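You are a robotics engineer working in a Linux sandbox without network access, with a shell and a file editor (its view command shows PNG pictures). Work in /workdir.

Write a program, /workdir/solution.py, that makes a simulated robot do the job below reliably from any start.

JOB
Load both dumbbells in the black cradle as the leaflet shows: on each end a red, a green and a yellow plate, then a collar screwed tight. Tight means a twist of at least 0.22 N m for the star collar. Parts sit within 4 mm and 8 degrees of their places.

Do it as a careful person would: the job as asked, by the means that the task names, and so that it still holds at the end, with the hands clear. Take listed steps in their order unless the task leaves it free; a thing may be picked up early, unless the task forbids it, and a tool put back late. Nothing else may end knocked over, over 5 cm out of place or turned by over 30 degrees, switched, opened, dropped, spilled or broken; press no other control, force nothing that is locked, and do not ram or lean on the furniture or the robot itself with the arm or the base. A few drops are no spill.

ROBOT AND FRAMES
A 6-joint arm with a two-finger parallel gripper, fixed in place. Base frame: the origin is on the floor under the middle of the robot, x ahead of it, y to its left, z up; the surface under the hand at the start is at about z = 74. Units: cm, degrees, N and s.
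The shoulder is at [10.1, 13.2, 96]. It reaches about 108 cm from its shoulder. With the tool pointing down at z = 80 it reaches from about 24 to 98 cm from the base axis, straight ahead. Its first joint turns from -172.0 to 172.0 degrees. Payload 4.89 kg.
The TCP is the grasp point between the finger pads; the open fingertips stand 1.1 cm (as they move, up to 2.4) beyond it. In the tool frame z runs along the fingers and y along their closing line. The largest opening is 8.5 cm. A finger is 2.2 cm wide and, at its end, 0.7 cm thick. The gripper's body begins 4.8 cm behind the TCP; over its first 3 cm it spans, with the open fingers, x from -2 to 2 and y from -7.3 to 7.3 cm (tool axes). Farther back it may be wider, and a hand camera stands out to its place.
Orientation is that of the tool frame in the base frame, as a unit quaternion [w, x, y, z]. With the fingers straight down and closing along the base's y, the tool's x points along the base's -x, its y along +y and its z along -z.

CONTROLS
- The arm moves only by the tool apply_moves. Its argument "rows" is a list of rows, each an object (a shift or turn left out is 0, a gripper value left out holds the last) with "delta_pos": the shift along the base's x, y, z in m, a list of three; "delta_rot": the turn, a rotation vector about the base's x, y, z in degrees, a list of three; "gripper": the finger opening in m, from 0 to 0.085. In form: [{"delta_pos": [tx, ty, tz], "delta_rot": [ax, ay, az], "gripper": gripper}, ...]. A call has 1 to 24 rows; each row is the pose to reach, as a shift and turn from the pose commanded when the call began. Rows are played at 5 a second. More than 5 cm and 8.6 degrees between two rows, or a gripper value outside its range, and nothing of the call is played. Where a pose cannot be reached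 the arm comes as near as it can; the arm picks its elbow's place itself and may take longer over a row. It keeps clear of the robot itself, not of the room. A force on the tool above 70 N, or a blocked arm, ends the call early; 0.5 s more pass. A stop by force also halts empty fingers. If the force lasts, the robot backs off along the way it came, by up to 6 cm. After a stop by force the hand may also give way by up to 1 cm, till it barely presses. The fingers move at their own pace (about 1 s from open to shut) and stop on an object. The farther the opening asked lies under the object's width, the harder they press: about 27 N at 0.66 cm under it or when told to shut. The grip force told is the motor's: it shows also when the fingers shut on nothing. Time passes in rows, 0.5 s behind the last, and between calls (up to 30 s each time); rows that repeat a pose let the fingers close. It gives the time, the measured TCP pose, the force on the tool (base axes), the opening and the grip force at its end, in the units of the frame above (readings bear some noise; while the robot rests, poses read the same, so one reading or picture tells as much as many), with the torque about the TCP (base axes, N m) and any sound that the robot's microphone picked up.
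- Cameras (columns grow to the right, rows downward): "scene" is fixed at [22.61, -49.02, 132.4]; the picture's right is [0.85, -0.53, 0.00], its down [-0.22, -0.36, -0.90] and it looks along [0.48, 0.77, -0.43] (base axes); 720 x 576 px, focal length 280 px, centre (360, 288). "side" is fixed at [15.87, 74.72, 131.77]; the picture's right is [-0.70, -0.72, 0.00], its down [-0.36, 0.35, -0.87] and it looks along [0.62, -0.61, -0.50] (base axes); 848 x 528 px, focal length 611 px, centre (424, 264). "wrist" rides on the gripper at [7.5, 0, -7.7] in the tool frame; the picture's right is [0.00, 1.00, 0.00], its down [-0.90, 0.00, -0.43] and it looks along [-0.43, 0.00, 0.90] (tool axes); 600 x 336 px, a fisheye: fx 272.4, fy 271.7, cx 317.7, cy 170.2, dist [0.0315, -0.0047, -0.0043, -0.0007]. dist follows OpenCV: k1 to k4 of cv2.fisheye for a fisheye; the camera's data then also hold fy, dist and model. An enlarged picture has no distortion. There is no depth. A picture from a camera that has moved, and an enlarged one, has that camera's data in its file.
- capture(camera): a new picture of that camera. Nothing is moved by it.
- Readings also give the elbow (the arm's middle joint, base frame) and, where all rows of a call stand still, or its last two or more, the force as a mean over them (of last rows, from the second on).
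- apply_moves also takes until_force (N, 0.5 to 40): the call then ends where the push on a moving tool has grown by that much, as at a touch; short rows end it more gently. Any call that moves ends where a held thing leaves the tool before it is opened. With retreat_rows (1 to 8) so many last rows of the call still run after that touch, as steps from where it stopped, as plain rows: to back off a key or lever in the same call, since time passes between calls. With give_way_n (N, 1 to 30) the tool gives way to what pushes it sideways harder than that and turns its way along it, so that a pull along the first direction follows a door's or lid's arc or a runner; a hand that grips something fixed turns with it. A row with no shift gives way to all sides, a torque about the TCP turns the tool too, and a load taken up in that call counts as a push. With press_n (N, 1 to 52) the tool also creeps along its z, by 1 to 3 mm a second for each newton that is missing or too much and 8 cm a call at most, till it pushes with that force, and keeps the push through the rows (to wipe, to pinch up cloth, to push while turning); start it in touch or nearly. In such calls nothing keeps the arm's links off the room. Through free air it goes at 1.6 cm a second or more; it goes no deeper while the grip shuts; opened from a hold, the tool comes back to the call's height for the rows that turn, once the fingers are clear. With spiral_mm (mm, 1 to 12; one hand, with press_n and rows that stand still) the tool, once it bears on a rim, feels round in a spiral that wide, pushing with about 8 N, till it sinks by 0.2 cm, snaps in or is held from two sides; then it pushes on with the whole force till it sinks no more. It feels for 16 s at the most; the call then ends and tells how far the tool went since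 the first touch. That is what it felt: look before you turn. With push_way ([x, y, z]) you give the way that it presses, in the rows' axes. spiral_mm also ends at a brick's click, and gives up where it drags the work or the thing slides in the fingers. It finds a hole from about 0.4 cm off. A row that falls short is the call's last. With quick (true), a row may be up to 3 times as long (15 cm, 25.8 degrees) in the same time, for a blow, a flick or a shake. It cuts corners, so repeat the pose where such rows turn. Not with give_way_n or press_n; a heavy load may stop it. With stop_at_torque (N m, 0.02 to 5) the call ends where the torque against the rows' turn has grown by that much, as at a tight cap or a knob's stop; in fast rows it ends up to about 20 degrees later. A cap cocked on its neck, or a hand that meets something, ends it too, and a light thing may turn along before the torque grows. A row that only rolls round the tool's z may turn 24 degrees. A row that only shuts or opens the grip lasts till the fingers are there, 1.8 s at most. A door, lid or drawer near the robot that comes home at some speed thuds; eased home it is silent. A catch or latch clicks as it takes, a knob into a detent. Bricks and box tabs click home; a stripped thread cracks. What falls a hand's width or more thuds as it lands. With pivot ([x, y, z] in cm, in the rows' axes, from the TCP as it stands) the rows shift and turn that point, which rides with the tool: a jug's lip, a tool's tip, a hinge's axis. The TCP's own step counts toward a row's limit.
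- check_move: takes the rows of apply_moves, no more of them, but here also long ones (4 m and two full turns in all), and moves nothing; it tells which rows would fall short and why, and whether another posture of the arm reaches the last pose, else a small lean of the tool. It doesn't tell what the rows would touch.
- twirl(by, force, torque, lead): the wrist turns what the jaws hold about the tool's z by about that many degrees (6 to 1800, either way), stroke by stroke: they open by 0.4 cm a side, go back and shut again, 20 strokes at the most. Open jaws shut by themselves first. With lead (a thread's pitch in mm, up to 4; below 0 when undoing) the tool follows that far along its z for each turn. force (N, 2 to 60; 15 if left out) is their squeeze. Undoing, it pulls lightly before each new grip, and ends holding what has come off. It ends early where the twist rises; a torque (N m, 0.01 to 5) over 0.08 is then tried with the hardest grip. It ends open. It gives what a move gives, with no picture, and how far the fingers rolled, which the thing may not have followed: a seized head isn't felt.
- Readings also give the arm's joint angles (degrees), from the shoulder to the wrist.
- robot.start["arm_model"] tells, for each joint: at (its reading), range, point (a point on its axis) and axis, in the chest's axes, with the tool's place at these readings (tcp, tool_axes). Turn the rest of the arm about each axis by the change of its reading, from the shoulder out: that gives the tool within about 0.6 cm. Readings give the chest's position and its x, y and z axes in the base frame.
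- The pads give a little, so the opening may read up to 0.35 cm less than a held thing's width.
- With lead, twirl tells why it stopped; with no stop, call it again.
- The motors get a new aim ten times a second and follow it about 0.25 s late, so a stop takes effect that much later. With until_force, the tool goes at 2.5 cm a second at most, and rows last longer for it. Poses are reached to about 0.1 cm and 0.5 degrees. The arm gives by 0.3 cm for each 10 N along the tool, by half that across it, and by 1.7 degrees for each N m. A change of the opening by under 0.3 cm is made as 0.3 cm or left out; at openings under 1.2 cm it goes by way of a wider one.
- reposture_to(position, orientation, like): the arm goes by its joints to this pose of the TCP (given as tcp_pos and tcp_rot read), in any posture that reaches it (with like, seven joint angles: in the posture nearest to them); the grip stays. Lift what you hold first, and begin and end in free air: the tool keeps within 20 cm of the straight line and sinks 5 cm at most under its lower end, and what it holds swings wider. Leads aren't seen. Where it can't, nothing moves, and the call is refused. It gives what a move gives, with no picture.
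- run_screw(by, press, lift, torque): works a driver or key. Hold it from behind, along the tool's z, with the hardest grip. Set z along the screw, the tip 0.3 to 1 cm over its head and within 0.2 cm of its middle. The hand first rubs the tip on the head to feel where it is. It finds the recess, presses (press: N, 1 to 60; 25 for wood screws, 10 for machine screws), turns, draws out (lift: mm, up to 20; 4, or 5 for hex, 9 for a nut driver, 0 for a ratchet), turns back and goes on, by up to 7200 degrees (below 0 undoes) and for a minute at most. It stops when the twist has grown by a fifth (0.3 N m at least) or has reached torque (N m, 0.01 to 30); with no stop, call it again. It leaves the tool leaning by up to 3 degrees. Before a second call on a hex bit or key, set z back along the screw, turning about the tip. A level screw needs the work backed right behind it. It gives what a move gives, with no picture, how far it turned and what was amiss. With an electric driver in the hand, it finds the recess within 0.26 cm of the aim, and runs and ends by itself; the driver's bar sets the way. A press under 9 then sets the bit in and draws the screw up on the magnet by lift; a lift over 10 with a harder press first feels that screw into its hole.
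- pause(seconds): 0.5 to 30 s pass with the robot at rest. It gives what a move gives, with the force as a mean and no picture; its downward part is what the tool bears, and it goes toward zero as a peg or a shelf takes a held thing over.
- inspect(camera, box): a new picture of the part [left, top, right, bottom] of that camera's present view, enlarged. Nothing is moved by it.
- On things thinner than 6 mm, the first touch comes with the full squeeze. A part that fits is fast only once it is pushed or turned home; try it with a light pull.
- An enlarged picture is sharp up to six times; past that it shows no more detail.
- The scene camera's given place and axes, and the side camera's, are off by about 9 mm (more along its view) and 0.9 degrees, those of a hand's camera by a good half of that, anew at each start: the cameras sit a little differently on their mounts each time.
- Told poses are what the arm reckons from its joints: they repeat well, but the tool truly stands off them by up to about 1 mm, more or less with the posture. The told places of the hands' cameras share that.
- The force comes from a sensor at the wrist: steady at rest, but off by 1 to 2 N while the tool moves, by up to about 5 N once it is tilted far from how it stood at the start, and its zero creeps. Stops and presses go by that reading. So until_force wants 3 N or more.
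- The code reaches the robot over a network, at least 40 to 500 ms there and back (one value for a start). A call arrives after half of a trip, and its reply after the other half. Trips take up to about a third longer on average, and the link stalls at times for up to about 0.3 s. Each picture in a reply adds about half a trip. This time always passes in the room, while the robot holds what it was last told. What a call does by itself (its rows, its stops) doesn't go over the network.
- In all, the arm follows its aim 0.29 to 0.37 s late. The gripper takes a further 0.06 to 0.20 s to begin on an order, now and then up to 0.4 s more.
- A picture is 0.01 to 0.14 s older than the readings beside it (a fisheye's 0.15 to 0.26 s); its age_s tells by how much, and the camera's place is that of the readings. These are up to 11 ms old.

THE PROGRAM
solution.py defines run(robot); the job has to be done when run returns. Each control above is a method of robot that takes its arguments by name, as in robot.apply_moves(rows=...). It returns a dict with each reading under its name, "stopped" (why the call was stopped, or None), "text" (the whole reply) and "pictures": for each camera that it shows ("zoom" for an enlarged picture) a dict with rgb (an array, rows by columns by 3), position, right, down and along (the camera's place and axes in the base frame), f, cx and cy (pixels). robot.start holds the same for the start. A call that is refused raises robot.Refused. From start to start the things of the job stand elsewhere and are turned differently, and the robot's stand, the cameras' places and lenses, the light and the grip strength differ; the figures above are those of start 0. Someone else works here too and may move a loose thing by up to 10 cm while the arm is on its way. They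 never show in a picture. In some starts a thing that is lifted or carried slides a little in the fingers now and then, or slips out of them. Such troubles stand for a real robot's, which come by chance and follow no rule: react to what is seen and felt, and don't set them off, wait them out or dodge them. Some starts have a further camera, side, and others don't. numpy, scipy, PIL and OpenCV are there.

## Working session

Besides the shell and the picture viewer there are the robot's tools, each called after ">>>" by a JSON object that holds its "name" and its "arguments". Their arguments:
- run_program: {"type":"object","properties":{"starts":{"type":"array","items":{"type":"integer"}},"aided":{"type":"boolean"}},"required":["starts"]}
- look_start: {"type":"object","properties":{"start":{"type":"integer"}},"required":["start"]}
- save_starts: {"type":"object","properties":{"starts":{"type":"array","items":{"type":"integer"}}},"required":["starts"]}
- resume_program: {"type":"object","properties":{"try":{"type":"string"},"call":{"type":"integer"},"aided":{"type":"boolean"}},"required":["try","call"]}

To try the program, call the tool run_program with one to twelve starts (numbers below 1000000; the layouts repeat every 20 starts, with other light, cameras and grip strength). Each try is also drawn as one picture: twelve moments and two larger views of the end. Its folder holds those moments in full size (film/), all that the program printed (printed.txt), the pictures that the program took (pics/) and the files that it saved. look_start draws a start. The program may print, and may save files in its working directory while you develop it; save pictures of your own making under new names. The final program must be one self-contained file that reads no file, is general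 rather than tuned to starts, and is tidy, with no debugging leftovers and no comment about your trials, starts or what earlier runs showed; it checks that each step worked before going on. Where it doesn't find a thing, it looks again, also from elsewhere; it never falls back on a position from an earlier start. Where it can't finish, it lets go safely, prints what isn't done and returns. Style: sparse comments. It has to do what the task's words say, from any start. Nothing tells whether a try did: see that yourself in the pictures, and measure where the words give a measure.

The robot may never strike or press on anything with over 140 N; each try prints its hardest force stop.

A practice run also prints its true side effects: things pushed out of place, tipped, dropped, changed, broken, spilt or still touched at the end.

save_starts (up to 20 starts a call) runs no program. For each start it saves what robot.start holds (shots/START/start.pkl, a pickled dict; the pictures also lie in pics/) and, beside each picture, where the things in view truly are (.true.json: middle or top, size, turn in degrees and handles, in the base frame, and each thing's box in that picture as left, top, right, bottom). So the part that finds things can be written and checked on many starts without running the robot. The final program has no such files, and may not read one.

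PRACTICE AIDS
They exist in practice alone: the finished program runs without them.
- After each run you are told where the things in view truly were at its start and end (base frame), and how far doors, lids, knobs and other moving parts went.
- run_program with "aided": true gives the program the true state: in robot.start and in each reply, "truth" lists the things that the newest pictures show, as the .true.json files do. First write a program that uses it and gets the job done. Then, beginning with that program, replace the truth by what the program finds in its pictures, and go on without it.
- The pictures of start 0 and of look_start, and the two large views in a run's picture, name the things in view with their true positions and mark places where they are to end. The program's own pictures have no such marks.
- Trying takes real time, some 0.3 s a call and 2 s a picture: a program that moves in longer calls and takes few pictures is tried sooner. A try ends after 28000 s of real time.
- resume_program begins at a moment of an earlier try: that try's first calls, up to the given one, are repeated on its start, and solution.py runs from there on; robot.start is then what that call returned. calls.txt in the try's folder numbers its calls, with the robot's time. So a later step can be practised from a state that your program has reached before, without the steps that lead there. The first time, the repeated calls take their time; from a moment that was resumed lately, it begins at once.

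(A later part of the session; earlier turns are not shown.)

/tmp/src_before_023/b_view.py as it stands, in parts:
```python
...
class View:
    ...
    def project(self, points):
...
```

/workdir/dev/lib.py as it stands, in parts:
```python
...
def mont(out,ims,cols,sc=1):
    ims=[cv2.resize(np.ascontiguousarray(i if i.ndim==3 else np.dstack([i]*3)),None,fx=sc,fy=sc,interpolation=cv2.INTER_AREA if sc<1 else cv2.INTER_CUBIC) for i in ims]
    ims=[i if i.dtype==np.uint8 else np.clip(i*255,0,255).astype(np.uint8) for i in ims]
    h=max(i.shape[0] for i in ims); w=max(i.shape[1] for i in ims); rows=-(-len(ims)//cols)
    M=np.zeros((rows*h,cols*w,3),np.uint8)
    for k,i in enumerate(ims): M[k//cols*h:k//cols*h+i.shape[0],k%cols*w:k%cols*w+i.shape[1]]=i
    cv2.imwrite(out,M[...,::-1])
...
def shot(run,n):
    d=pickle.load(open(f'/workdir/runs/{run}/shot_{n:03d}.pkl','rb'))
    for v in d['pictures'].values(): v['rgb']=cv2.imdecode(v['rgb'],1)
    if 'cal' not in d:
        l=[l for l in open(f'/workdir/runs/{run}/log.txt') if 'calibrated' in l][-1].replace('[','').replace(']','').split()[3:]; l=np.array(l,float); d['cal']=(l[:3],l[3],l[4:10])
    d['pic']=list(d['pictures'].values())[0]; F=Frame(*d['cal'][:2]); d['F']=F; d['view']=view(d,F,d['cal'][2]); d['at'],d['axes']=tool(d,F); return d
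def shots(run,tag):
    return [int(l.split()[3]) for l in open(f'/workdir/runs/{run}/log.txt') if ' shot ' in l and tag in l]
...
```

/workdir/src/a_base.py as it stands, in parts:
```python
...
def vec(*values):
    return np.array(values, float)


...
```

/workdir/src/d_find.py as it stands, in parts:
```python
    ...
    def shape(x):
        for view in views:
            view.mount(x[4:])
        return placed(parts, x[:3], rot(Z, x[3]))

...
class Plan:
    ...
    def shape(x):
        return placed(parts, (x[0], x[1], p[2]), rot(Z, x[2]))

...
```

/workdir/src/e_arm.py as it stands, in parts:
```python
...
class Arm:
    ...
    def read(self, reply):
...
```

```bash
cd /workdir; cat runs/02[789]*/printed.txt runs/03[47]*/printed.txt | grep Setback | sed 's/stopped in row [0-9]*//' | cut -c1-90 | sort | uniq -c | sort -rn; for r in 206 218; do echo == $r; grep -v "shot\|cradled\|racks\| stack\|stock" runs/043_start$r/log.txt | grep "CHAOS\|examined\|drag\|TROUBLE\|pinch\|wall\|!!" | cut -c1-150 | awk '!(/no room/ && c++>2)' | head -60; done
```

```text
     18 Setback in load_plate: : the held thing left the tool; the commanded pose is now the measu
     14 Setback in mount_collar: a collar is not where it was.
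     13 Setback in load_plate: there is no room on the edge of the table.
     13 Setback in load_plate: a yellow plate was not found.
      8 Setback in bring_out_collar: : the held thing left the tool; the commanded pose is now the
      7 Setback in bring_out_collar: a collar has been moved.
      6 Setback in lay_bar: : the held thing left the tool; the commanded pose is now the measured
      4 Setback in mount_collar: : the held thing left the tool; the commanded pose is now the mea
      2 Setback in settle: a red plate is not on its bar.
      2 Setback in mount_collar: the collar is not on the bar.
      2 Setback in lay_bar: a bar has been moved.
      1 Setback in resume_collar: the collar does not come tight.
      1 Setback in mount_collar: the collar does not come tight.
      1 Setback in load_plate: : the force on the tool passed its limit at 70 N (the readings are 
== 206
  41   67.7 TROUBLE a collar has been moved
 307  589.8 CHAOS drop green [6.82 14.35 15.26]
 307  589.8 TROUBLE dropped on purpose
 328  630.1 examined green [7.04 14.39 5.13] [-0.02 1.00 -0.00] 0.67
 331  634.5 pinch [2.98 14.34 9.12] (0.91 [-0.00 -0.35 0.00]) [-2.45 0.00 5.14] True
 367  705.5 CHAOS drop green [-7.29 13.75 15.26]
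 367  705.5 TROUBLE dropped on purpose
 388  746.1 examined green [1.45 13.75 5.19] [0.03 1.00 0.01] 0.75
 389  746.1 pinch [0.61 13.74 9.91] (-1.84 [0.01 -0.17 -0.00]) [0.00 0.00 4.80] True
 445  862.0 CHAOS drop green [6.83 -14.39 15.27]
 445  862.0 TROUBLE dropped on purpose
 466  903.4 examined green [7.10 -14.34 5.16] [-0.03 1.00 0.00] 0.64
 469  907.8 pinch [3.47 -14.61 8.18] (-176.00 [-0.00 0.52 -0.00]) [1.65 0.00 4.43] True
 545 1070.9 CHAOS drop yellow [6.81 14.05 14.70]
 545 1070.9 TROUBLE dropped on purpose
 566 1111.6 examined yellow [7.61 12.25 3.43] [-0.02 0.77 0.64] 0.57
 568 1116.1 TROUBLE a plate stands where the hand has no room
 588 1157.4 examined yellow [7.58 12.27 3.47] [-0.02 0.77 0.64] 0.56
 592 1157.4 drag [7.58 12.27 3.47] [-13.49 -0.42 0.00] (105.00 [-0.00 0.96 0.00])
 625 1241.1 examined yellow [5.85 11.60 0.64] [-0.02 0.01 1.00] 0.76
 629 1241.1 drag [5.85 11.60 0.64] [-9.66 2.59 0.00] (95.36 [-0.16 0.84 0.00])
 661 1320.9 examined yellow [-3.38 14.38 0.73] [-0.02 -0.00 1.00] 0.62
 690 1365.1 drag [-3.38 14.38 0.73] [-5.00 8.66 0.00] (60.00 [-0.00 0.70 0.00])
 720 1435.7 examined yellow [-7.97 22.24 0.61] [-0.02 0.00 1.00] 1.00
 727 1435.7 wall [-8.00 24.65 2.61] (0.00 [-0.00 -0.02 0.00]) [0.00 -2.40 2.02] [-22.95 -30.00 0.55] (0.00 [0.00 0.00 0.00])
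 735 1458.5 wall grip 3.27 [0.41 0.38 -0.70]
 749 1492.1    !! stopped in row 3: the held thing left the tool; the commanded pose is now the measured one | sound: None
 749 1492.1 TROUBLE stopped in row 3: the held thing left the tool; the commanded pose is now the measured one
 770 1537.1 examined yellow [-23.02 -30.32 0.64] [-0.03 0.01 1.00] 0.84
 776 1537.1 pinch [-27.26 -32.11 0.54] (-41.40 [1.58 -0.04 -0.00]) [-1.90 0.00 4.19] True
 814 1622.0 CHAOS drop yellow [-7.19 13.64 14.70]
 814 1622.0 TROUBLE dropped on purpose
 835 1663.1 examined yellow [-6.95 13.73 4.25] [-0.02 1.00 0.02] 0.62
 838 1663.1 pinch [-11.45 13.58 6.85] (0.87 [0.02 -1.05 0.00]) [0.00 0.00 5.20] True
 902 1791.1 CHAOS drop yellow [6.83 -13.69 14.70]
 902 1791.1 TROUBLE dropped on purpose
 923 1833.1 examined yellow [6.41 -17.72 3.03] [-0.01 0.61 0.79] 0.74
 925 1837.5 TROUBLE a part lies where the hand has no room
 945 1879.9 examined yellow [6.41 -17.69 2.98] [-0.01 0.61 0.79] 0.71
 945 1879.9 TROUBLE a part lies where the hand has no room
 965 1923.7 examined yellow [6.39 -17.74 3.09] [-0.01 0.61 0.79] 0.76
 985 1967.3 examined yellow [6.40 -17.67 3.03] [-0.01 0.61 0.79] 0.71
1005 2010.9 examined yellow [6.42 -17.68 2.99] [-0.01 0.61 0.79] 0.71
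1025 2054.0 examined yellow [6.41 -17.70 3.02] [-0.01 0.61 0.79] 0.73
1045 2097.0 examined yellow [6.39 -17.70 3.02] [-0.01 0.61 0.79] 0.71
1065 2140.4 examined yellow [6.40 -17.70 3.01] [-0.01 0.61 0.79] 0.71
1085 2183.8 examined yellow [6.39 -17.73 3.10] [-0.01 0.61 0.79] 0.74
1105 2226.8 examined yellow [6.42 -17.74 3.02] [-0.01 0.61 0.79] 0.74
1125 2269.8 examined yellow [6.40 -17.66 2.97] [-0.01 0.61 0.79] 0.70
1145 2313.2 examined yellow [6.41 -17.70 3.01] [-0.01 0.61 0.79] 0.71
1165 2356.5 examined yellow [6.40 -17.72 3.06] [-0.01 0.62 0.79] 0.76
1185 2399.3 examined yellow [6.41 -17.74 3.07] [-0.01 0.62 0.79] 0.74
== 218
 198  355.3    !! stopped in row 5: the held thing left the tool; the commanded pose is now the measured one | sound: None
 198  355.3 TROUBLE stopped in row 5: the held thing left the tool; the commanded pose is now the measured one
 219  392.2 examined green [6.79 15.11 5.16] [0.00 1.00 0.00] 0.73
 223  392.2 pinch [2.72 15.11 9.16] (-0.08 [0.00 -0.35 -0.00]) [-2.45 0.00 5.14] True
 243  426.6 CHAOS drop green [3.60 14.14 15.04]
 243  426.6 TROUBLE dropped on purpose
 264  463.9 examined green [9.11 14.05 5.12] [0.02 1.00 -0.00] 0.66
 270  468.0 drag [9.11 14.05 5.12] [-4.50 0.10 -0.00] (115.62 [0.17 0.70 0.00])
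 306  541.4 examined green [3.93 14.29 5.15] [0.06 1.00 0.01] 0.67
 309  541.4 pinch [2.29 14.35 9.66] (-3.51 [0.01 -0.35 -0.00]) [0.00 0.00 4.80] True
 384  682.1 CHAOS drop green [6.85 -13.82 15.37]
 384  682.1 TROUBLE dropped on purpose
 405  720.0 examined green [7.03 -13.83 5.21] [0.05 1.00 0.00] 0.57
 412  724.1 drag [7.03 -13.83 5.21] [-4.50 0.20 -0.00] (-102.81 [-0.09 0.70 -0.00])
 446  796.0 examined green [2.59 -13.73 5.21] [-0.02 1.00 -0.00] 0.72
 449  796.0 pinch [2.71 -13.70 10.94] (1.14 [-0.00 -0.35 0.00]) [2.07 0.00 5.34] True
 487  864.7 CHAOS drop green [-7.21 -14.33 15.26]
 487  864.7 TROUBLE dropped on purpose
 508  903.0 examined green [-0.95 -47.22 2.93] [0.00 -0.49 0.87] 0.16
 514  916.8 examined green [-7.08 -14.26 5.14] [-0.00 1.00 0.00] 0.62
 517  916.8 pinch [-11.18 -14.55 7.48] (-176.00 [-0.00 0.70 -0.00]) [1.65 0.00 4.43] True
 579 1037.6 CHAOS drop yellow [6.77 14.02 14.69]
 579 1037.6 TROUBLE dropped on purpose
 600 1074.2 examined yellow [6.91 14.14 4.23] [-0.01 1.00 0.01] 0.64
 608 1078.2 drag [6.91 14.14 4.23] [-7.50 -0.06 0.00] (105.00 [-0.00 0.70 0.00])
 641 1148.4 examined yellow [6.87 12.05 3.75] [0.01 0.88 0.48] 0.54
 646 1148.4 drag [6.87 12.05 3.75] [-13.50 0.16 -0.00] (92.67 [-0.08 0.84 0.00])
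 677 1221.6 examined yellow [3.69 11.35 0.63] [-0.02 0.01 1.00] 0.81
 708 1262.5 drag [3.69 11.35 0.63] [-8.66 5.00 0.00] (80.36 [-0.16 0.84 0.00])
 736 1326.7 examined yellow [-4.60 16.30 0.67] [-0.01 0.01 1.00] 0.70
 740 1326.7 wall [-6.32 18.02 2.66] (-135.00 [0.01 0.00 -0.00]) [0.00 2.40 2.02] [-22.95 -30.00 0.55] (0.00 [0.00 0.00 0.00])
 748 1345.6 wall grip 3.20 [0.71 -2.10 2.51]
 765 1382.1 examined yellow [-23.02 -29.95 0.60] [-0.03 0.01 1.00] 0.78
 771 1382.1 pinch [-27.22 -31.81 0.49] (-40.23 [1.59 -0.04 -0.00]) [-1.90 0.00 4.19] True
 831 1494.8 CHAOS drop yellow [-7.17 13.77 14.65]
 831 1494.8 TROUBLE dropped on purpose
 852 1531.9 examined yellow [-5.77 13.74 4.21] [-0.00 1.00 0.02] 0.63
 854 1531.9 pinch [-10.69 13.72 5.54] (-0.43 [0.02 -0.87 -0.00]) [-2.15 0.00 4.62] True
 915 1645.1 CHAOS drop yellow [6.82 -14.28 14.71]
 915 1645.1 TROUBLE dropped on purpose
 936 1683.7 examined yellow [6.97 -12.00 3.72] [-0.01 -0.85 0.52] 0.58
 938 1687.8 TROUBLE a plate stands where the hand has no room
 958 1727.0 examined yellow [6.98 -11.98 3.69] [-0.01 -0.85 0.52] 0.58
 958 1727.0 TROUBLE a plate stands where the hand has no room
 978 1767.4 examined yellow [6.99 -12.02 3.69] [-0.01 -0.85 0.52] 0.57
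 978 1767.4 TROUBLE a plate stands where the hand has no room
 998 1808.2 examined yellow [6.99 -12.00 3.70] [-0.01 -0.85 0.53] 0.57
1018 1848.8 examined yellow [6.98 -11.99 3.66] [-0.01 -0.85 0.52] 0.58
1038 1889.4 examined yellow [6.98 -12.01 3.73] [0.01 0.85 -0.52] 0.58
1058 1929.7 examined yellow [6.98 -12.01 3.73] [-0.00 -0.85 0.52] 0.58
1078 1971.0 examined yellow [6.99 -12.01 3.65] [-0.01 -0.85 0.52] 0.57
1098 2010.8 examined yellow [6.99 -12.02 3.65] [-0.01 -0.85 0.52] 0.55
1118 2051.2 examined yellow [6.98 -12.00 3.64] [0.00 0.85 -0.53] 0.57
1138 2090.8 examined yellow [6.98 -12.02 3.69] [-0.01 -0.85 0.52] 0.58
1158 2130.7 examined yellow [6.98 -12.00 3.66] [-0.01 -0.85 0.52] 0.57
1178 2170.7 examined yellow [6.98 -12.02 3.70] [0.00 0.85 -0.52] 0.58
1198 2211.4 examined yellow [6.98 -12.04 3.74] [0.01 0.85 -0.52] 0.57
```

```bash
cd /workdir && cat src/d_find.py | sed -n 30,135p; cat dev/stray_lib.py; cat dev/lib.py
```

```text
def warmth(view):
    r, _, b = channels(view.rgb)
    return np.log(r / b)


def table_warmth(view):
    points = grid(np.arange(-24, 0, 0.5), np.arange(-40, 40, 0.5), 0)
    values = view.read(warmth(view), points)[view.inside(view.project(points), 5)]
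    return float(np.percentile(values, 60)) + 0.01


def surfaces(view, wood):
    """Maps of bare steel and of the wooden table, told apart by their warmth."""
    r, g, b = channels(view.rgb)
    cold, tint = wood - np.log(r / b), abs(np.log(g * g / r / b))
    plain = ramp(tint, 0.5, 0.3) * (1 - paint(view, view.fingers))
    return ramp(cold, 0.08, 0.22) * plain, ramp(abs(cold), 0.2, 0.08) * plain * ramp(r, 25, 40)


class Plan:
    """Steel and table as a view shows them, laid out flat at one height."""
    cell = 0.25
    xs, ys = np.arange(-42, 36, cell), np.arange(-58, 58, cell)

    def __init__(self, view, wood, z):
        self.steel, self.table = (view.read(m, grid(self.xs, self.ys, z)) for m in surfaces(view, wood))

    def patch(self, half):
        span = np.arange(-half, half + 0.01, self.cell)
        return grid(span, span, 0)

    @staticmethod
    def mean(image, region):
        return cv2.filter2D(image, -1, region.astype(np.float32) / region.sum(), borderType=cv2.BORDER_CONSTANT)

    def peaks(self, score, least, apart):
        tops = (score >= least) & (score == ndimage.maximum_filter(score, int(apart / self.cell)))
        return [(score[i, j], i, j) for i, j in np.argwhere(tops)]


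def spot_collars(view, wood, cover=()):
    """Collars that lie on the table, as (score, position, yaw): two rings of edges with wood round them."""
    cell = 0.125
    xs, ys, span = np.arange(-30, 30, cell), np.arange(-50, 50, cell), np.arange(-4, 4.01, cell)
    cells = grid(xs, ys, COLLAR_H)
    a, b = edge_field(view.read(view.rgb, cells), 1.0).transpose(2, 0, 1)
    x, y, _ = grid(span, span, 0).transpose(2, 0, 1)
    r, angle = np.hypot(x, y), np.arctan2(x, y)
    table = view.read(surfaces(view, wood)[1], cells)
    score = ramp(Plan.mean(table, abs(r - 3.6) < 0.4), 0.3, 0.6) * (abs(ys) < WORK_Y)
    score *= 1 - view.read(paint(view, cover), cells)
    for radius in (1.38, 2.06):
        ring = (abs(r - radius) < 0.13) / (abs(r - radius) < 0.13).sum()
        along = cv2.filter2D(a, -1, ring * np.cos(2 * angle)) + cv2.filter2D(b, -1, ring * np.sin(2 * angle))
        score = score * along.clip(0)
    tops = np.argwhere((score > 0.03) & (score == ndimage.maximum_filter(score, 33)))
    tops = sorted(tops, key=lambda top: -score[tuple(top)])[:6]
    fits = [fit_collar(view, vec(xs[i], ys[j], COLLAR_H / 2)) for i, j in tops]
    return [(found, p, yaw) for p, yaw, found in fits if found > 0.38 and abs(p[1]) < WORK_Y]


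def spot_bars(view, wood):
    """Likely bars lying on the table, as (score, position, yaw)."""
    plan, yaws, scores = Plan(view, wood, BAR_LYING_Z), np.arange(-90, 90, 4.0), []
    for yaw in yaws:
        x, y, _ = abs(plan.patch(15) @ rot(Z, yaw)).transpose(2, 0, 1)
        score = plan.mean(plan.steel, (x < 0.9) & (y < 12.5)) ** 2
        for side in (-1, 1):
            across = side * (plan.patch(15) @ rot(Z, yaw))[..., 0]
            score *= np.sqrt(plan.mean(plan.table, (across > 1.9) & (across < 3.2) & (y < 12.5)).clip(0))
        scores.append(score * (1 - 0.3 * plan.mean(plan.steel, (x < 0.9) & (y > 13.3) & (y < 14.8))))
    best, which = np.max(scores, 0), np.argmax(scores, 0)
    return [(s, vec(plan.xs[i], plan.ys[j], BAR_LYING_Z), yaws[which[i, j]]) for s, i, j in plan.peaks(best, 0.6, 14)]


def fit_lying(view, wood, parts, p, yaw, reaches, cover=()):
    """Position, yaw and share found of a steel part on the table."""
    def shape(x):
        return placed(parts, (x[0], x[1], p[2]), rot(Z, x[2]))

    image = ramp(warmth(view), wood - 0.4, wood + 0.03)
    x, found = fit_outline(shape, [p[0], p[1], yaw], [1, 1, 15], [view], [image], reaches, 0.15, cover)
    return vec(x[0], x[1], p[2]), x[2], found


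def fit_collar(view, p, R=np.eye(3), spread=(0.4, 0.4, 20)):
    """Centre and turn of a collar whose axis is R's z, and how well its marks lie along edges."""
    marks, free, x = collar_marks(), 1 - paint(view, view.fingers), np.zeros(3)
    scale = 10 * np.linalg.norm(view.project(p + 0.1 * view.axes[0]) - view.project(p))

    def score(tried):
        turns = Rotation.from_rotvec(tried[:, 2:] * Z, degrees=True).as_matrix()
        strokes = (np.einsum('nij,mkj->nmki', turns, marks) + tried[:, None, None] * (1, 1, 0)) @ R.T + p
        du, dv = np.diff(view.project(strokes), axis=2)[:, :, 0].transpose(2, 0, 1)
        a, b = view.read(field, strokes.mean(2)).transpose(2, 0, 1)
        return ((a * (dv * dv - du * du) - 2 * b * du * dv) / (du * du + dv * dv + 1e-12)).mean(1)

    for blur, share in ((0.15, 1), (0.06, 0.25)):
        field = edge_field(view.rgb, max(0.8, blur * scale)) * free[..., None]
        x, found = search(score, x, share * np.array(spread), 5, 200)
    return p + R @ (x * (1, 1, 0)), x[2], found


def spot_plates(view, plate, side):
exec(open('/workdir/dev/lib.py').read())
ORDER={1:[RED,YELLOW,GREEN,YELLOW,RED,GREEN],-1:[YELLOW,GREEN,RED,RED,GREEN,YELLOW]}
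def setup(i, plate, end, collars=(), leaflet=(vec(19,0,0),0)):
    """state just when `plate` for `end` has been lifted from the rack"""
    job=Job(Fake(i)); F,_=true_frame(i); job.arm.use_frame(F); b=job.bench
    job.arm.p,job.arm.R=HOME.copy(),DOWN
    b.cradled={7.0:0,-7.0:0}; b.edge=(-24.0,0.0); b.leaflet=leaflet
    b.racked=[(pl,vec(7.5,s*(19.5+4.4*k),0.6+pl.radius)) for s in (1,-1) for k,pl in enumerate(ORDER[s])]
    b.lying_collars=[vec(*c,0.9) for c in collars]
    for pl,side in product(PLATES,(1,-1)):
        for x in (7.0,-7.0):
            k=min((abs(p[1]),k) for k,(kind,p) in enumerate(b.racked) if kind==pl and p[1]*side>0)[1]
            b.racked.pop(k)
            if (pl,(x,side))==(plate,end): return job
            b.loaded[x,side][pl]=pl.seat
import glob,json,pickle,sys,time,os
for _f in sorted(glob.glob('/workdir/src/[a-y]_*.py')): exec(compile(open(_f).read(),_f,'exec'))
np.set_printoptions(precision=2,suppress=True,linewidth=170)
def true_frame(i):
    T={}
    for f in glob.glob(f'/workdir/shots/{i%20}/pics/*.true.json'):
        for t in json.load(open(f))['things']: T[(t['name'],tuple(t['centre']))]=t
    P=np.array([t['centre'][:2] for t in T.values() if 'plate' in t['name']])
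    m=P.mean(0); u=np.linalg.svd(P-m)[2][0]; u*=np.sign(u[1]); yaw=np.degrees(np.arctan2(-u[0],u[1]))
    return Frame([*(m-7.5*np.array([u[1],-u[0]])),74],yaw), list(T.values())
def mont(out,ims,cols,sc=1):
    ims=[cv2.resize(np.ascontiguousarray(i if i.ndim==3 else np.dstack([i]*3)),None,fx=sc,fy=sc,interpolation=cv2.INTER_AREA if sc<1 else cv2.INTER_CUBIC) for i in ims]
    ims=[i if i.dtype==np.uint8 else np.clip(i*255,0,255).astype(np.uint8) for i in ims]
    h=max(i.shape[0] for i in ims); w=max(i.shape[1] for i in ims); rows=-(-len(ims)//cols)
    M=np.zeros((rows*h,cols*w,3),np.uint8)
    for k,i in enumerate(ims): M[k//cols*h:k//cols*h+i.shape[0],k%cols*w:k%cols*w+i.shape[1]]=i
    cv2.imwrite(out,M[...,::-1])
def load(run):
    out=[]
    for f in sorted(glob.glob(f'/workdir/runs/{run}/shot_*.pkl')):
        d=pickle.load(open(f,'rb'))
        for v in d['pictures'].values(): v['rgb']=cv2.imdecode(v['rgb'],1)
        d['pic']=list(d['pictures'].values())[0]; d['zoom']='zoom' in d['pictures']; out.append(d)
    return out
SURVEY=[1,2,3,5,6,8,9,10,11,12,14,15]
def tool(s,F):
    w,x,y,z=s['state']['tcp_rot']
    return F.local(s['state']['tcp_pos']),F.R.T@Rotation.from_quat([x,y,z,w]).as_matrix()
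def view(s,F,eye=np.zeros(6)):
    p,R=tool(s,F)
    return View(s['pic'],F,eye,placed(finger_parts(s['state']['gripper_width']),p,R))
def draw(v,parts,cover=(),col=(255,0,255),img=None,sc=1):
    img=cv2.resize(v.rgb,None,fx=sc,fy=sc,interpolation=cv2.INTER_CUBIC) if img is None else img
    for p in outline(v,parts,cover,gap=3/sc)[4]:
        q=np.round((p+.5)*sc-.5).astype(int); img[q[1],q[0]]=col
    return img
def note(*a): pass
class Fake:
    def __init__(s,i): s.start=pickle.load(open(f'/workdir/shots/{i}/start.pkl','rb'))
def shot(run,n):
    d=pickle.load(open(f'/workdir/runs/{run}/shot_{n:03d}.pkl','rb'))
    for v in d['pictures'].values(): v['rgb']=cv2.imdecode(v['rgb'],1)
    if 'cal' not in d:
        l=[l for l in open(f'/workdir/runs/{run}/log.txt') if 'calibrated' in l][-1].replace('[','').replace(']','').split()[3:]; l=np.array(l,float); d['cal']=(l[:3],l[3],l[4:10])
    d['pic']=list(d['pictures'].values())[0]; F=Frame(*d['cal'][:2]); d['F']=F; d['view']=view(d,F,d['cal'][2]); d['at'],d['axes']=tool(d,F); return d
def shots(run,tag):
    return [int(l.split()[3]) for l in open(f'/workdir/runs/{run}/log.txt') if ' shot ' in l and tag in l]
def wood_of(run): return table_warmth(shot(run,10)['view'])
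Fake.check_move=lambda s,rows: {}
```

```bash
cd /workdir && for r in 201 203 210; do echo == $r; grep -v "shot\|cradled\|racks\| stack" runs/043_start$r/log.txt | awk '/CHAOS drop collar/{p=1} p' | grep "CHAOS\|stock\|TROUBLE\|collar again\|!!" | cut -c1-230 | head -24; done; grep -l "a collar is not where" runs/02[789]*/printed.txt runs/03[47]*/printed.txt | xargs grep -c "not where"
```

```text
== 201
 788 1529.5 CHAOS drop collar [7.32 15.41 11.19]
 788 1529.5 TROUBLE dropped on purpose
 820 1598.9 stock () ((0.80 [-17.69 0.17 0.90] 24.89) (0.80 [-16.04 -15.30 0.90] 27.15) (0.78 [-15.99 -30.25 0.90] -15.95) (0.39 [-4.77 9.68 0.90] 23.42))
 833 1625.5 TROUBLE a collar is not where it was
 864 1692.8 stock () ((0.81 [-16.08 -15.04 0.90] 28.03) (0.80 [-17.69 0.15 0.90] 24.55) (0.77 [-15.98 -30.23 0.90] -16.00) (0.38 [-4.71 9.77 0.90] 24.49))
 877 1719.6 TROUBLE a collar is not where it was
 908 1787.0 stock () ((0.81 [-16.11 -15.06 0.90] 28.73) (0.81 [-17.69 0.17 0.90] 24.11) (0.77 [-15.87 -30.11 0.90] -16.12) (0.39 [-4.76 9.67 0.90] 23.98))
 921 1813.6 TROUBLE a collar is not where it was
 952 1881.4 stock () ((0.81 [-16.12 -15.10 0.90] 29.00) (0.81 [-17.68 0.14 0.90] 24.43) (0.78 [-15.99 -30.24 0.90] -15.66) (0.40 [-4.76 9.69 0.90] 24.12))
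 965 1908.2 TROUBLE a collar is not where it was
 996 1974.6 stock () ((0.81 [-17.71 0.17 0.90] 24.71) (0.80 [-16.02 -15.33 0.90] -32.80) (0.77 [-15.97 -30.22 0.90] -16.15))
1007 1995.7 collar again [-17.64 0.30 0.90] [-17.61 0.36 0.90] 1.57 0.76 T bench [-17.66 0.26 0.94] tool [-0.70 0.04 4.74] yaw 145.0 tilt 0
1102 2259.6 collar again [-15.93 -15.14 0.90] [-15.95 -15.14 0.90] 0.73 0.72
1117 2295.9 CHAOS drop collar [-6.85 15.31 11.13]
1117 2295.9 TROUBLE dropped on purpose
1149 2365.7 stock () ((0.83 [-10.27 19.21 0.90] 10.62) (0.77 [-15.87 -30.08 0.90] -15.08) (0.39 [-4.79 9.69 0.90] 25.93))
1159 2384.4 collar again [-10.12 19.31 0.90] [-10.15 19.32 0.90] -1.77 0.70
1252 2641.3 collar again [-15.86 -30.05 0.90] [-15.93 -30.15 0.90] 0.87 0.63 T bench [-15.96 -30.14 0.94] tool [-3.55 -0.10 3.47] yaw -75.0 tilt 0
1267 2677.9 CHAOS drop collar [6.33 -15.92 10.71]
1267 2677.9 TROUBLE dropped on purpose
1299 2748.5 stock () ((0.49 [4.57 -17.75 0.90] 33.38) (0.41 [-4.76 9.64 0.90] 24.83))
1312 2775.4 TROUBLE a collar is not where it was
1343 2843.9 stock () ((0.48 [4.63 -17.67 0.90] 35.67) (0.38 [-4.78 9.65 0.90] 25.69))
1360 2866.9 collar again [3.90 -17.49 0.90] [4.05 -17.48 0.90] -13.08 0.37 T bench [4.34 -17.84 2.54] tool [-1.90 0.08 2.94] yaw -27.0 tilt 132
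== 203
1064 1910.0 CHAOS drop collar [7.37 15.65 11.07]
1064 1910.0 TROUBLE dropped on purpose
1081 1940.4 stock () ((0.82 [-20.72 18.01 0.90] -28.79) (0.79 [-3.27 16.16 0.90] 2.47) (0.79 [-15.19 -13.52 0.90] 11.80) (0.67 [-16.20 -29.01 0.90] -30.59))
1091 1956.4 collar again [-20.73 18.05 0.90] [-20.71 18.04 0.90] 1.97 0.71
1190 2220.3 collar again [-3.36 16.28 0.90] [-3.27 16.27 0.90] 1.24 0.86 T bench [-3.17 16.36 0.93] tool [-0.69 -0.12 4.96] yaw 122.0 tilt 180
1206 2259.7 CHAOS drop collar [-6.88 15.42 11.14]
1206 2259.7 TROUBLE dropped on purpose
1238 2325.7 stock () ((0.86 [-15.28 -13.25 0.90] 11.60) (0.78 [-16.17 -29.03 0.90] -28.15))
1249 2346.0 collar again [-15.12 -13.49 0.90] [-15.12 -13.33 0.90] 0.01 0.88
1346 2602.1 collar again [-16.13 -28.97 0.90] [-16.12 -28.98 0.90] -0.14 0.85 T bench [-16.06 -28.95 0.93] tool [-3.58 -0.03 3.35] yaw 152.0 tilt 0
1361 2635.8 CHAOS drop collar [6.41 -15.96 10.79]
1361 2635.8 TROUBLE dropped on purpose
1393 2703.6 stock () ((0.58 [10.08 -15.54 0.90] 5.94))
1410 2725.8 collar again [10.16 -15.46 0.90] [10.10 -15.17 0.90] -4.39 0.62 T bench [10.24 -15.44 1.03] tool [1.03 -0.04 4.85] yaw -54.0 tilt 176
1432 2767.6 collar again [-16.12 -12.31 0.90] [-16.21 -12.21 0.90] 1.82 0.82 T bench [-16.06 -12.25 0.93] tool [-3.59 0.01 3.44] yaw -76.0 tilt 180
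1517 3009.0 TROUBLE a collar was not found
1549 3075.4 stock () ()
1549 3075.4 TROUBLE a collar was not found
1580 3141.9 stock () ((0.42 [5.13 17.24 0.90] 0.14))
1593 3168.4 TROUBLE a collar is not where it was
1624 3232.4 stock () ((0.43 [5.13 17.22 0.90] 1.91))
1637 3258.1 TROUBLE a collar is not where it was
1668 3321.4 stock () ()
1668 3321.4 TROUBLE a collar was not found
== 210
 975 1750.8 CHAOS drop collar [7.32 15.29 11.15]
 975 1750.8 TROUBLE dropped on purpose
1007 1815.7 stock () ((0.78 [-15.79 27.93 0.90] -13.88) (0.77 [-16.02 11.81 0.90] 30.46) (0.74 [-15.97 -30.97 0.90] -0.95))
1019 1833.5 collar again [-15.81 27.94 0.90] [-15.77 27.94 0.90] 0.04 0.71
1117 2092.2 collar again [-15.98 11.93 0.90] [-16.02 11.91 0.90] -0.87 0.82 T bench [-16.09 11.91 0.85] tool [-3.65 0.05 3.44] yaw -135.0 tilt 0
1133 2131.0 CHAOS drop collar [-6.88 15.76 11.14]
1133 2131.0 TROUBLE dropped on purpose
1165 2195.5 stock () ((0.78 [-6.64 18.44 0.90] 2.47) (0.76 [-15.93 -30.97 0.90] -0.67))
1175 2213.7 collar again [-6.73 18.56 0.90] [-6.68 18.55 0.90] -0.74 0.84 T bench [-6.75 18.55 0.85] tool [-3.66 0.01 3.45] yaw -163.0 tilt 180
1274 2476.5 collar again [-15.94 -30.93 0.90] [-15.90 -30.94 0.90] -0.27 0.73
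1289 2511.3 CHAOS drop collar [6.37 -15.94 10.76]
1289 2511.3 TROUBLE dropped on purpose
1321 2578.0 stock () ((0.50 [7.08 -8.92 0.90] -53.40))
1380 2708.3 stock () ((0.73 [-1.44 -14.01 0.90] 9.34))
1399 2730.7 collar again [-1.41 -14.04 0.90] [-1.53 -13.74 0.90] -2.19 0.62
1422 2776.7 collar again [-16.00 10.93 0.90] [-16.04 10.92 0.90] -0.46 0.81 T bench [-10.15 9.08 2.55] tool [0.36 -4.16 6.16] yaw 163.0 tilt 90
1508 3018.7 TROUBLE a collar was not found
1540 3084.3 stock () ((0.39 [-24.36 0.82 0.90] 9.44))
1553 3109.8 TROUBLE a collar is not where it was
1584 3174.8 stock () ((0.40 [-24.65 0.76 0.90] 11.65))
1597 3200.5 TROUBLE a collar is not where it was
1628 3264.0 stock () ()
1628 3264.0 TROUBLE a collar was not found
1659 3328.4 stock () ()
15
```

```bash
cd /workdir && cat src/b_view.py src/c_fit.py; sed -n 168,232p src/d_find.py
```

```text
# ---------------------------------------------------------------- pictures

class View:
    """A picture with its camera, placed in a frame; eye is the camera's mounting error."""

    def __init__(self, picture, frame, eye=np.zeros(6), fingers=()):
        self.fingers = fingers
        self.rgb = np.ascontiguousarray(picture['rgb'])
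        self.h, self.w = self.rgb.shape[:2]
        u, _, vt = np.linalg.svd(np.array([picture[k] for k in ('right', 'down', 'along')], float))
        self.told = frame.local(picture['position']), u @ vt @ frame.R
        self.f = vec(picture['f'], picture.get('fy', picture['f']))
        self.centre = vec(picture['cx'], picture['cy']) - 0.5
        self.dist = picture['dist'] if picture.get('model') == 'fisheye' else None
        self.mount(eye)

    def mount(self, eye):
        place, axes = self.told
        self.place = place + eye[:3] @ axes
        self.axes = Rotation.from_rotvec(eye[3:], degrees=True).as_matrix().T @ axes

    def rebase(self, shift, yaw):
        step = Frame(shift, yaw)
        self.told = step.local(self.told[0]), self.told[1] @ step.R
        self.fingers = [step.local(part) for part in self.fingers]

    def project(self, points):
        q = (np.asarray(points, float) - self.place) @ self.axes.T
        if self.dist is None:
            return q[..., :2] / np.maximum(q[..., 2:], 1e-2) * self.f + self.centre
        r = np.hypot(q[..., 0], q[..., 1]) + 1e-9
        t = np.arctan2(r, q[..., 2])
        bent = t * (1 + t * t * np.polyval(self.dist[::-1], np.minimum(t, 1.4) ** 2))
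        return q[..., :2] * (bent / r)[..., None] * self.f + self.centre

    def inside(self, uv, margin=0):
        return ((uv >= margin) & (uv <= vec(self.w, self.h) - 1 - margin)).all(-1)

    def read(self, image, points):
        """Values of an image of this view at a 2-D array of points; zero outside."""
        uv = np.clip(self.project(points), -1e4, 1e4).astype(np.float32)
        return cv2.remap(image, uv[..., 0], uv[..., 1], cv2.INTER_LINEAR)


def channels(rgb, blur=0.7):
    return cv2.GaussianBlur(rgb.astype(np.float32), (0, 0), blur).transpose(2, 0, 1) + 6


def ramp(value, low, high):
    return np.clip((value - low) / (high - low), 0, 1).astype(np.float32)


def colour_map(rgb, colour):
    r, g, b = channels(rgb)
    if colour == 'red':
        return ramp(r / np.maximum(g, b), 1.6, 2.2)
    if colour == 'green':
        return ramp(g / np.maximum(r, 0.9 * b), 1.15, 1.5)
    return ramp(np.minimum(r, g) / b, 1.9, 2.8) * ramp(g / r, 0.55, 0.68)


def grid(xs, ys, z):
    x, y = np.meshgrid(xs, ys, indexing='ij')
    return np.dstack([x, y, np.full_like(x, z)])


def find_bench(pictures, frame=Frame()):
    """Rough bench frame from the two rows of plates and the dark cradle between them."""
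    xs, ys, half = np.arange(-40.0, 170), np.arange(-150.0, 151), 50
    red, green, dark, light = np.zeros((4, len(xs), len(ys)), np.float32)
    for picture in pictures:
        view = View(picture, frame)
        value = channels(view.rgb)[0]
        level = np.percentile(value, 92)
        red += view.read(colour_map(view.rgb, 'red'), grid(xs, ys, 7.0))
        green += view.read(colour_map(view.rgb, 'green'), grid(xs, ys, 6.0))
        dark += view.read(ramp(value / level, 0.6, 0.35), grid(xs, ys, 0.5))
        light += view.read(ramp(value / level, 0.45, 0.7), grid(xs, ys, 0.0))
    maps = [m / len(pictures) for m in (red, green, dark, light)]
    cells = grid(np.arange(-half, half + 1.0), np.arange(-half, half + 1.0), 0)
    best = 0.0, None
    for yaw in np.arange(-90.0, 90.1, 2.5):
        x, y, _ = (cells @ rot(Z, yaw)).transpose(2, 0, 1)

        def mean(image, region):
            return np.maximum(cv2.filter2D(image, -1, region.astype(np.float32) / region.sum()), 0)

        score = mean(maps[2], (abs(x) < 11) & (abs(y) < 6)) ** 2
        score *= mean(maps[3], (x > -22) & (x < 12) & (abs(y) < 16) & ((abs(y) > 8) | (x < -13)))
        for side in (-1, 1):
            rack = (abs(x - RACK_X) < 4) & (side * y > RACK_Y[0] - 1) & (side * y < RACK_Y[1] + 1)
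            score *= np.sqrt(mean(maps[0], rack) * mean(maps[1], rack))
        i, j = np.unravel_index(score.argmax(), score.shape)
        if score[i, j] > best[0]:
            best = float(score[i, j]), frame.moved((xs[i], ys[j], 0), yaw)
    return best


# ---------------------------------------------------------------- shapes and outline fitting

def box(centre, size):
    corners = np.array([[i, j, k] for i in (-.5, .5) for j in (-.5, .5) for k in (-.5, .5)])
    return corners * size + centre


def lathe(profile, count=40):
    """Corners of a convex body round the y axis, from (y, radius) pairs."""
    angles = np.arange(count) * 2 * np.pi / count
    return np.concatenate([np.c_[r * np.cos(angles), np.full(count, y), r * np.sin(angles)] for y, r in profile])


def cradle_parts():
    parts = [box((0, 0, 0.365), (22.97, 12.98, 0.33))]
    for x in (-BAR_X, BAR_X):
        for y in (-4.9, 4.9):
            parts.append(box((x, y, 4.2), (2.68, 1.48, 7.3)))
            section = ((0, 7.83), (2.68, 7.83), (2.68, 10.78), (2.23, 10.78), (0, 8.55))
            parts += [np.array([(x + side * a, y + b, z) for a, z in section for b in (-0.78, 0.78)])
                      for side in (-1, 1)]
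    return parts


def plate_part(plate, count=72):
    r, t, edge = plate.radius, plate.thick / 2, 0.2
    return lathe([(-t, r - edge), (edge - t, r), (t - edge, r), (t, r - edge)], count)


def bar_parts():
    rod = lathe([(-BAR_HALF, 1.05), (0.2 - BAR_HALF, 1.25), (BAR_HALF - 0.2, 1.25), (BAR_HALF, 1.05)], 24)
    flanges = [lathe([(side * 6.0, 2.42), (side * FLANGE_D, 2.42)], 6) for side in (-1, 1)]
    return [rod, lathe([(-6, 1.4), (6, 1.4)], 24), *flanges]


def bar_shine():
    """The part of a bar that looks like steel from above; its flanks mirror the table."""
    rod = lathe([(-BAR_HALF, 0.7), (0.2 - BAR_HALF, 0.92), (BAR_HALF - 0.2, 0.92), (BAR_HALF, 0.7)], 16)
    flanges = [box((0, side * 6.4, 1.55), (2.5, 0.8, 1.1)) for side in (-1, 1)]
    return [rod, lathe([(-6, 1.17), (6, 1.17)], 16), *flanges]


def collar_part():
    return lathe([(-COLLAR_H / 2, COLLAR_TIPS / 2), (COLLAR_H / 2, COLLAR_TIPS / 2)], 12)


def collar_marks():
    """Short strokes along the rings and knobs of the upper face of a collar that lies round the z axis."""
    def arc(radius, z, angles):
        ends = np.radians(np.array(angles)[:, None] + (-1, 1))
        return np.dstack([radius * np.cos(ends), radius * np.sin(ends), z + 0 * ends])

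    knob = arc(0.62, 0.5, range(-80, 81, 20)) + 2.22 * X
    rings = [arc(2.06, 0.88, range(0, 360, 12)), arc(1.38, 0.85, range(0, 360, 10))]
    return np.concatenate(rings + [knob @ rot(Z, 60 * k).T for k in range(6)])


def finger_parts(opening):
    """Both fingers in the tool frame, a little oversize."""
    w, tip = opening / 2, fingertip(opening)
    pad = box((0, w + 0.4, tip - 1.9), (2.4, 1.0, 4.0))
    link = np.r_[box((0, w + 1.7, tip - 4.4), (3.0, 3.4, 2.4)), box((0, 3.7, -7.5), (4.2, 6.4, 2))]
    return [part * (1, side, 1) for part in (pad, link) for side in (-1, 1)]


def paint(view, parts):
    mask = np.zeros((view.h, view.w), np.uint8)
    for part in parts:
        corners = np.round(np.clip(view.project(part), -1e4, 1e4) * 16).astype(np.int32)
        cv2.fillConvexPoly(mask, cv2.convexHull(corners), 1, shift=4)
    return mask


def outline(view, parts, cover=(), gap=5.0):
    """Points on the free outline of convex parts: each as two corners and a share, with its normal."""
    corners = np.concatenate(parts)
    uv = view.project(corners).astype(np.float32)
    rows, first = [], 0
    for part in parts:
        a = first + cv2.convexHull(uv[first:first + len(part)], returnPoints=False)[:, 0]
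        b = np.roll(a, -1)
        side = uv[b] - uv[a]
        length = np.linalg.norm(side, axis=1) + 1e-9
        normal = np.c_[side[:, 1], -side[:, 0]] / length[:, None]
        normal *= np.sign(((uv[a] - uv[a].mean(0)) * normal).sum(1))[:, None]
        walked = np.r_[0, np.cumsum(length)]
        at = np.arange(gap / 2, min(walked[-1], 6000), gap)
        k = np.searchsorted(walked, at, 'right') - 1
        rows.append((a[k], b[k], (at - walked[k]) / length[k], normal[k]))
        first += len(part)
    a, b, share, normal = map(np.concatenate, zip(*rows))
    points = view.project(corners[a] + (corners[b] - corners[a]) * share[:, None])
    free, taken = view.inside(points, 4), paint(view, [*parts, *cover])
    for step in (1.6, 4.5):
        u, v = np.clip(np.round(points + normal * step).astype(int), 0, [view.w - 1, view.h - 1]).T
        free &= taken[v, u] == 0
    return a[free], b[free], share[free], normal[free], points[free]


def find_edges(image, points, normals, reach):
    """Offset and height of the strongest rise along each normal."""
    steps = np.arange(-reach - 1, reach + 1.01, 0.5)
    across = normals[:, ::-1] * (-1, 1)
    profile = 0
    for shift in (-1.5, 0, 1.5):
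        uv = ((points + shift * across)[:, None] + normals[:, None] * steps[:, None]).astype(np.float32)
        profile = profile + cv2.remap(image, uv[..., 0], uv[..., 1], cv2.INTER_LINEAR, None, cv2.BORDER_REPLICATE) / 3
    rise, steps, i = profile[:, 4:] - profile[:, :-4], steps[2:-2], np.arange(len(points))
    k = np.argmax(rise * np.exp(-0.5 * (steps / reach) ** 2), 1)
    for _ in range(2):
        k = np.clip(k, 1, len(steps) - 2)
        k = k + (rise[i, k + 1] > rise[i, k]) - (rise[i, k - 1] > rise[i, k]).astype(int)
    k = np.clip(k, 1, len(steps) - 2)
    before, peak, after = rise[i, k - 1], rise[i, k], rise[i, k + 1]
    return steps[k] + np.clip(0.25 * (before - after) / np.minimum(before - 2 * peak + after, -1e-6), -.5, .5), peak


def fit_outline(shape, start, spread, views, images, reaches, floor, cover=()):
    """Fits shape(x) to edges that rise outward in the images; gives x and the share of outline found."""
    start, spread = np.array(start, float), np.array(spread, float)
    x, found = start.copy(), 0.0
    for reach in reaches:
        parts, seen = shape(x), []
        for view, image in zip(views, images):
            a, b, share, normals, points = outline(view, parts, [*view.fingers, *cover])
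            if len(a):
                offset, height = find_edges(image, points, normals, reach)
                seen.append((view, a, b, share[:, None], normals, points + normals * offset[:, None], height))
        if not seen:
            return x, 0.0

        def misses(values):
            corners = np.concatenate(shape(values))
            return np.concatenate([((view.project(corners[a] * (1 - t) + corners[b] * t) - edge) * n).sum(1)
                                   for view, a, b, t, n, edge, _ in seen])

        trust = ramp(np.concatenate([s[-1] for s in seen]), 0.5 * floor, 1.5 * floor)
        miss, step = misses(x), np.zeros(len(x))
        J = np.stack([(misses(x + nudge) - miss) / 1e-3 for nudge in np.eye(len(x)) * 1e-3], 1)
        for _ in range(8):
            weight = 0.1 * trust / (1 + ((miss + J @ step) / (0.15 * reach + 0.3)) ** 2)
            step = -np.linalg.solve(J.T @ (J * weight[:, None]) + np.diag(spread ** -2),
                                    J.T @ (weight * miss) + (x - start) / spread ** 2)
        x = x + step
        found = float((trust * (abs(miss + J @ step) < 1.5)).mean())
    return x, found


def search(score, start, spread, rounds=6, count=400):
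    """Random search that narrows in on the best of score(candidates); gives that one and its score."""
    random, mean, scatter = np.random.default_rng(0), np.array(start, float), np.diag(np.square(spread, dtype=float))
    for _ in range(rounds):
        tried = np.r_[[mean], random.multivariate_normal(mean, scatter, count)]
        scores = score(tried)
        best = tried[np.argsort(-scores)[:count // 20]]
        mean, scatter = best.mean(0), 0.25 * scatter + np.cov(best.T)
    return tried[scores.argmax()], float(scores.max())


def edge_field(image, blur):
    """Direction of the edges, whatever their sign and colour, as a vector of twice their angle."""
    gy, gx = np.gradient(np.sqrt(channels(image, blur)) * blur, axis=(1, 2))
    xx, yy, xy = (gx * gx).sum(0), (gy * gy).sum(0), (gx * gy).sum(0)
    return np.dstack([xx - yy, 2 * xy]) / (xx + yy + 0.04)[..., None]


def placed(parts, p, R=np.eye(3)):
    return [part @ R.T + p for part in parts]


def brightness(view):
    value = channels(view.rgb, 0.6).mean(0)
    return value / np.percentile(value, 80)


    return x[:3], axes(x), found


def unexplained(view, plate, known):
    """Where a view shows a plate's colour, but for the plates that are known."""
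    taken = cv2.dilate(paint(view, known), np.ones((5, 5), np.uint8))
    return colour_map(view.rgb, plate.colour) * (1 - taken)


def spot_strays(views, plate, known):
    """Places where the views agree on a patch of a plate's colour that no known plate accounts for."""
    xs, ys, heights, scores = np.arange(-28, 26, 0.5), np.arange(-60, 50, 0.5), (1, 3.5, 6), []
    images = [unexplained(view, plate, known) for view in views]
    for z in heights:
        cells = grid(xs, ys, z)
        votes = [np.sqrt(cv2.blur(view.read(image, cells), (9, 9)).clip(0)) for view, image in zip(views, images)]
        scores.append(np.sort(votes, 0)[-3:].mean(0))
    best, which = np.max(scores, 0), np.argmax(scores, 0)
    tops = np.argwhere((best > 0.25) & (best == ndimage.maximum_filter(best, 13)))
    return [(best[i, j] - 0.4 * (ys[j] < -WORK_Y), vec(xs[i], ys[j], heights[which[i, j]]))
            for i, j in tops if ys[j] > -WORK_Y - 9]


def pose_stray(views, plate, place, known, others):
    """Rough centre and axes of a plate near a place: the pose whose rays cover most colour and least else."""
    origins, rays, weights = [], [], []
    for view in views:
        image = unexplained(view, plate, known)
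        weight = image - (1 - image) * (1 - paint(view, [*known, *others, *view.fingers])) * 0.6
        across = view.axes[:2]
        points = grid(*[np.arange(-10, 10.1, 0.5)] * 2, 0)[..., :2] @ across + place
        seen = view.read(weight.astype(np.float32), points).ravel()
        way = points.reshape(-1, 3)[abs(seen) > 0.05] - view.place
        rays.append(way / np.linalg.norm(way, axis=1)[:, None])
        origins.append(np.tile(view.place, (len(way), 1)))
        weights.append(seen[abs(seen) > 0.05])
    origins, rays, weights = (np.concatenate(a).astype(np.float32) for a in (origins, rays, weights))

    def score(tried):
        centre = tried[:, :3].astype(np.float32)
        axis = (tried[:, 3:] / np.linalg.norm(tried[:, 3:], axis=1)[:, None]).astype(np.float32)
        height, slope = axis @ origins.T - (axis * centre).sum(1)[:, None], axis @ rays.T + 1e-6
        ahead = (origins * rays).sum(1) - centre @ rays.T
        apart = (origins ** 2).sum(1) - 2 * centre @ origins.T + (centre ** 2).sum(1)[:, None]
        half = plate.thick / 2 / abs(slope)
        t = np.clip((height * slope - ahead) / (1.001 - slope ** 2), -height / slope - half, -height / slope + half)
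        inside = apart + 2 * t * ahead + t * t - (height + t * slope) ** 2 < plate.radius ** 2
        lowest = centre[:, 2] - plate.radius * np.hypot(*axis[:, :2].T) - plate.thick / 2 * abs(axis[:, 2])
        return inside @ weights + 100 * np.minimum(lowest + 0.2, 0)

    axes = [unit(vec(i, j, k)) for i in (-1, 0, 1) for j in (-1, 0, 1) for k in (0, 1) if (k, j, i) > (0, 0, 0)]
    x, _ = max((search(score, [*place, *axis], [1.5, 1.5, 1.5, 0.25, 0.25, 0.25], 7, 120) for axis in axes),
               key=lambda result: result[1])
    return x[:3], Rotation.align_vectors([x[3:]], [Y])[0].as_matrix()


def plate_shade(view, plate):
    r, g, b = np.log(channels(view.rgb))
    if plate.colour == 'red':
        return ramp(r - g, 0.15, 1.1)
    if plate.colour == 'green':
        return ramp(g - r, -0.05, 0.7)
    return ramp(g - b, 0.2, 1.2) * ramp(g - r, -0.7, -0.4)
```

```bash
cd /workdir && cat > /tmp/v1.py <<'EOF'
exec(open('/workdir/dev/lib.py').read())
ims=[]
for run,p in (('043_start201',(-4.8,9.7,2)),('043_start201',(4.4,-17.8,2)),('043_start203',(5,17.2,2.5)),('043_start210',(-10.15,9.08,2.55))):
    L=shots(run,'survey')[-12:]
    for n in L:
        d=shot(run,n); v=d['view']; uv=v.project(vec(*p)); 
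        big=cv2.copyMakeBorder(v.rgb,400,400,400,400,cv2.BORDER_CONSTANT); u,w=np.clip(uv,-300,900).astype(int)+400
        ims.append(cv2.resize(big[w-35:w+35,u-35:u+35],(140,140),interpolation=cv2.INTER_CUBIC) if big[w-35:w+35,u-35:u+35].shape[:2]==(70,70) else np.zeros((140,140,3),np.uint8))
mont('/workdir/pics/m.png',ims,12)
EOF
python3 /tmp/v1.py
```

```text
(no output)
```

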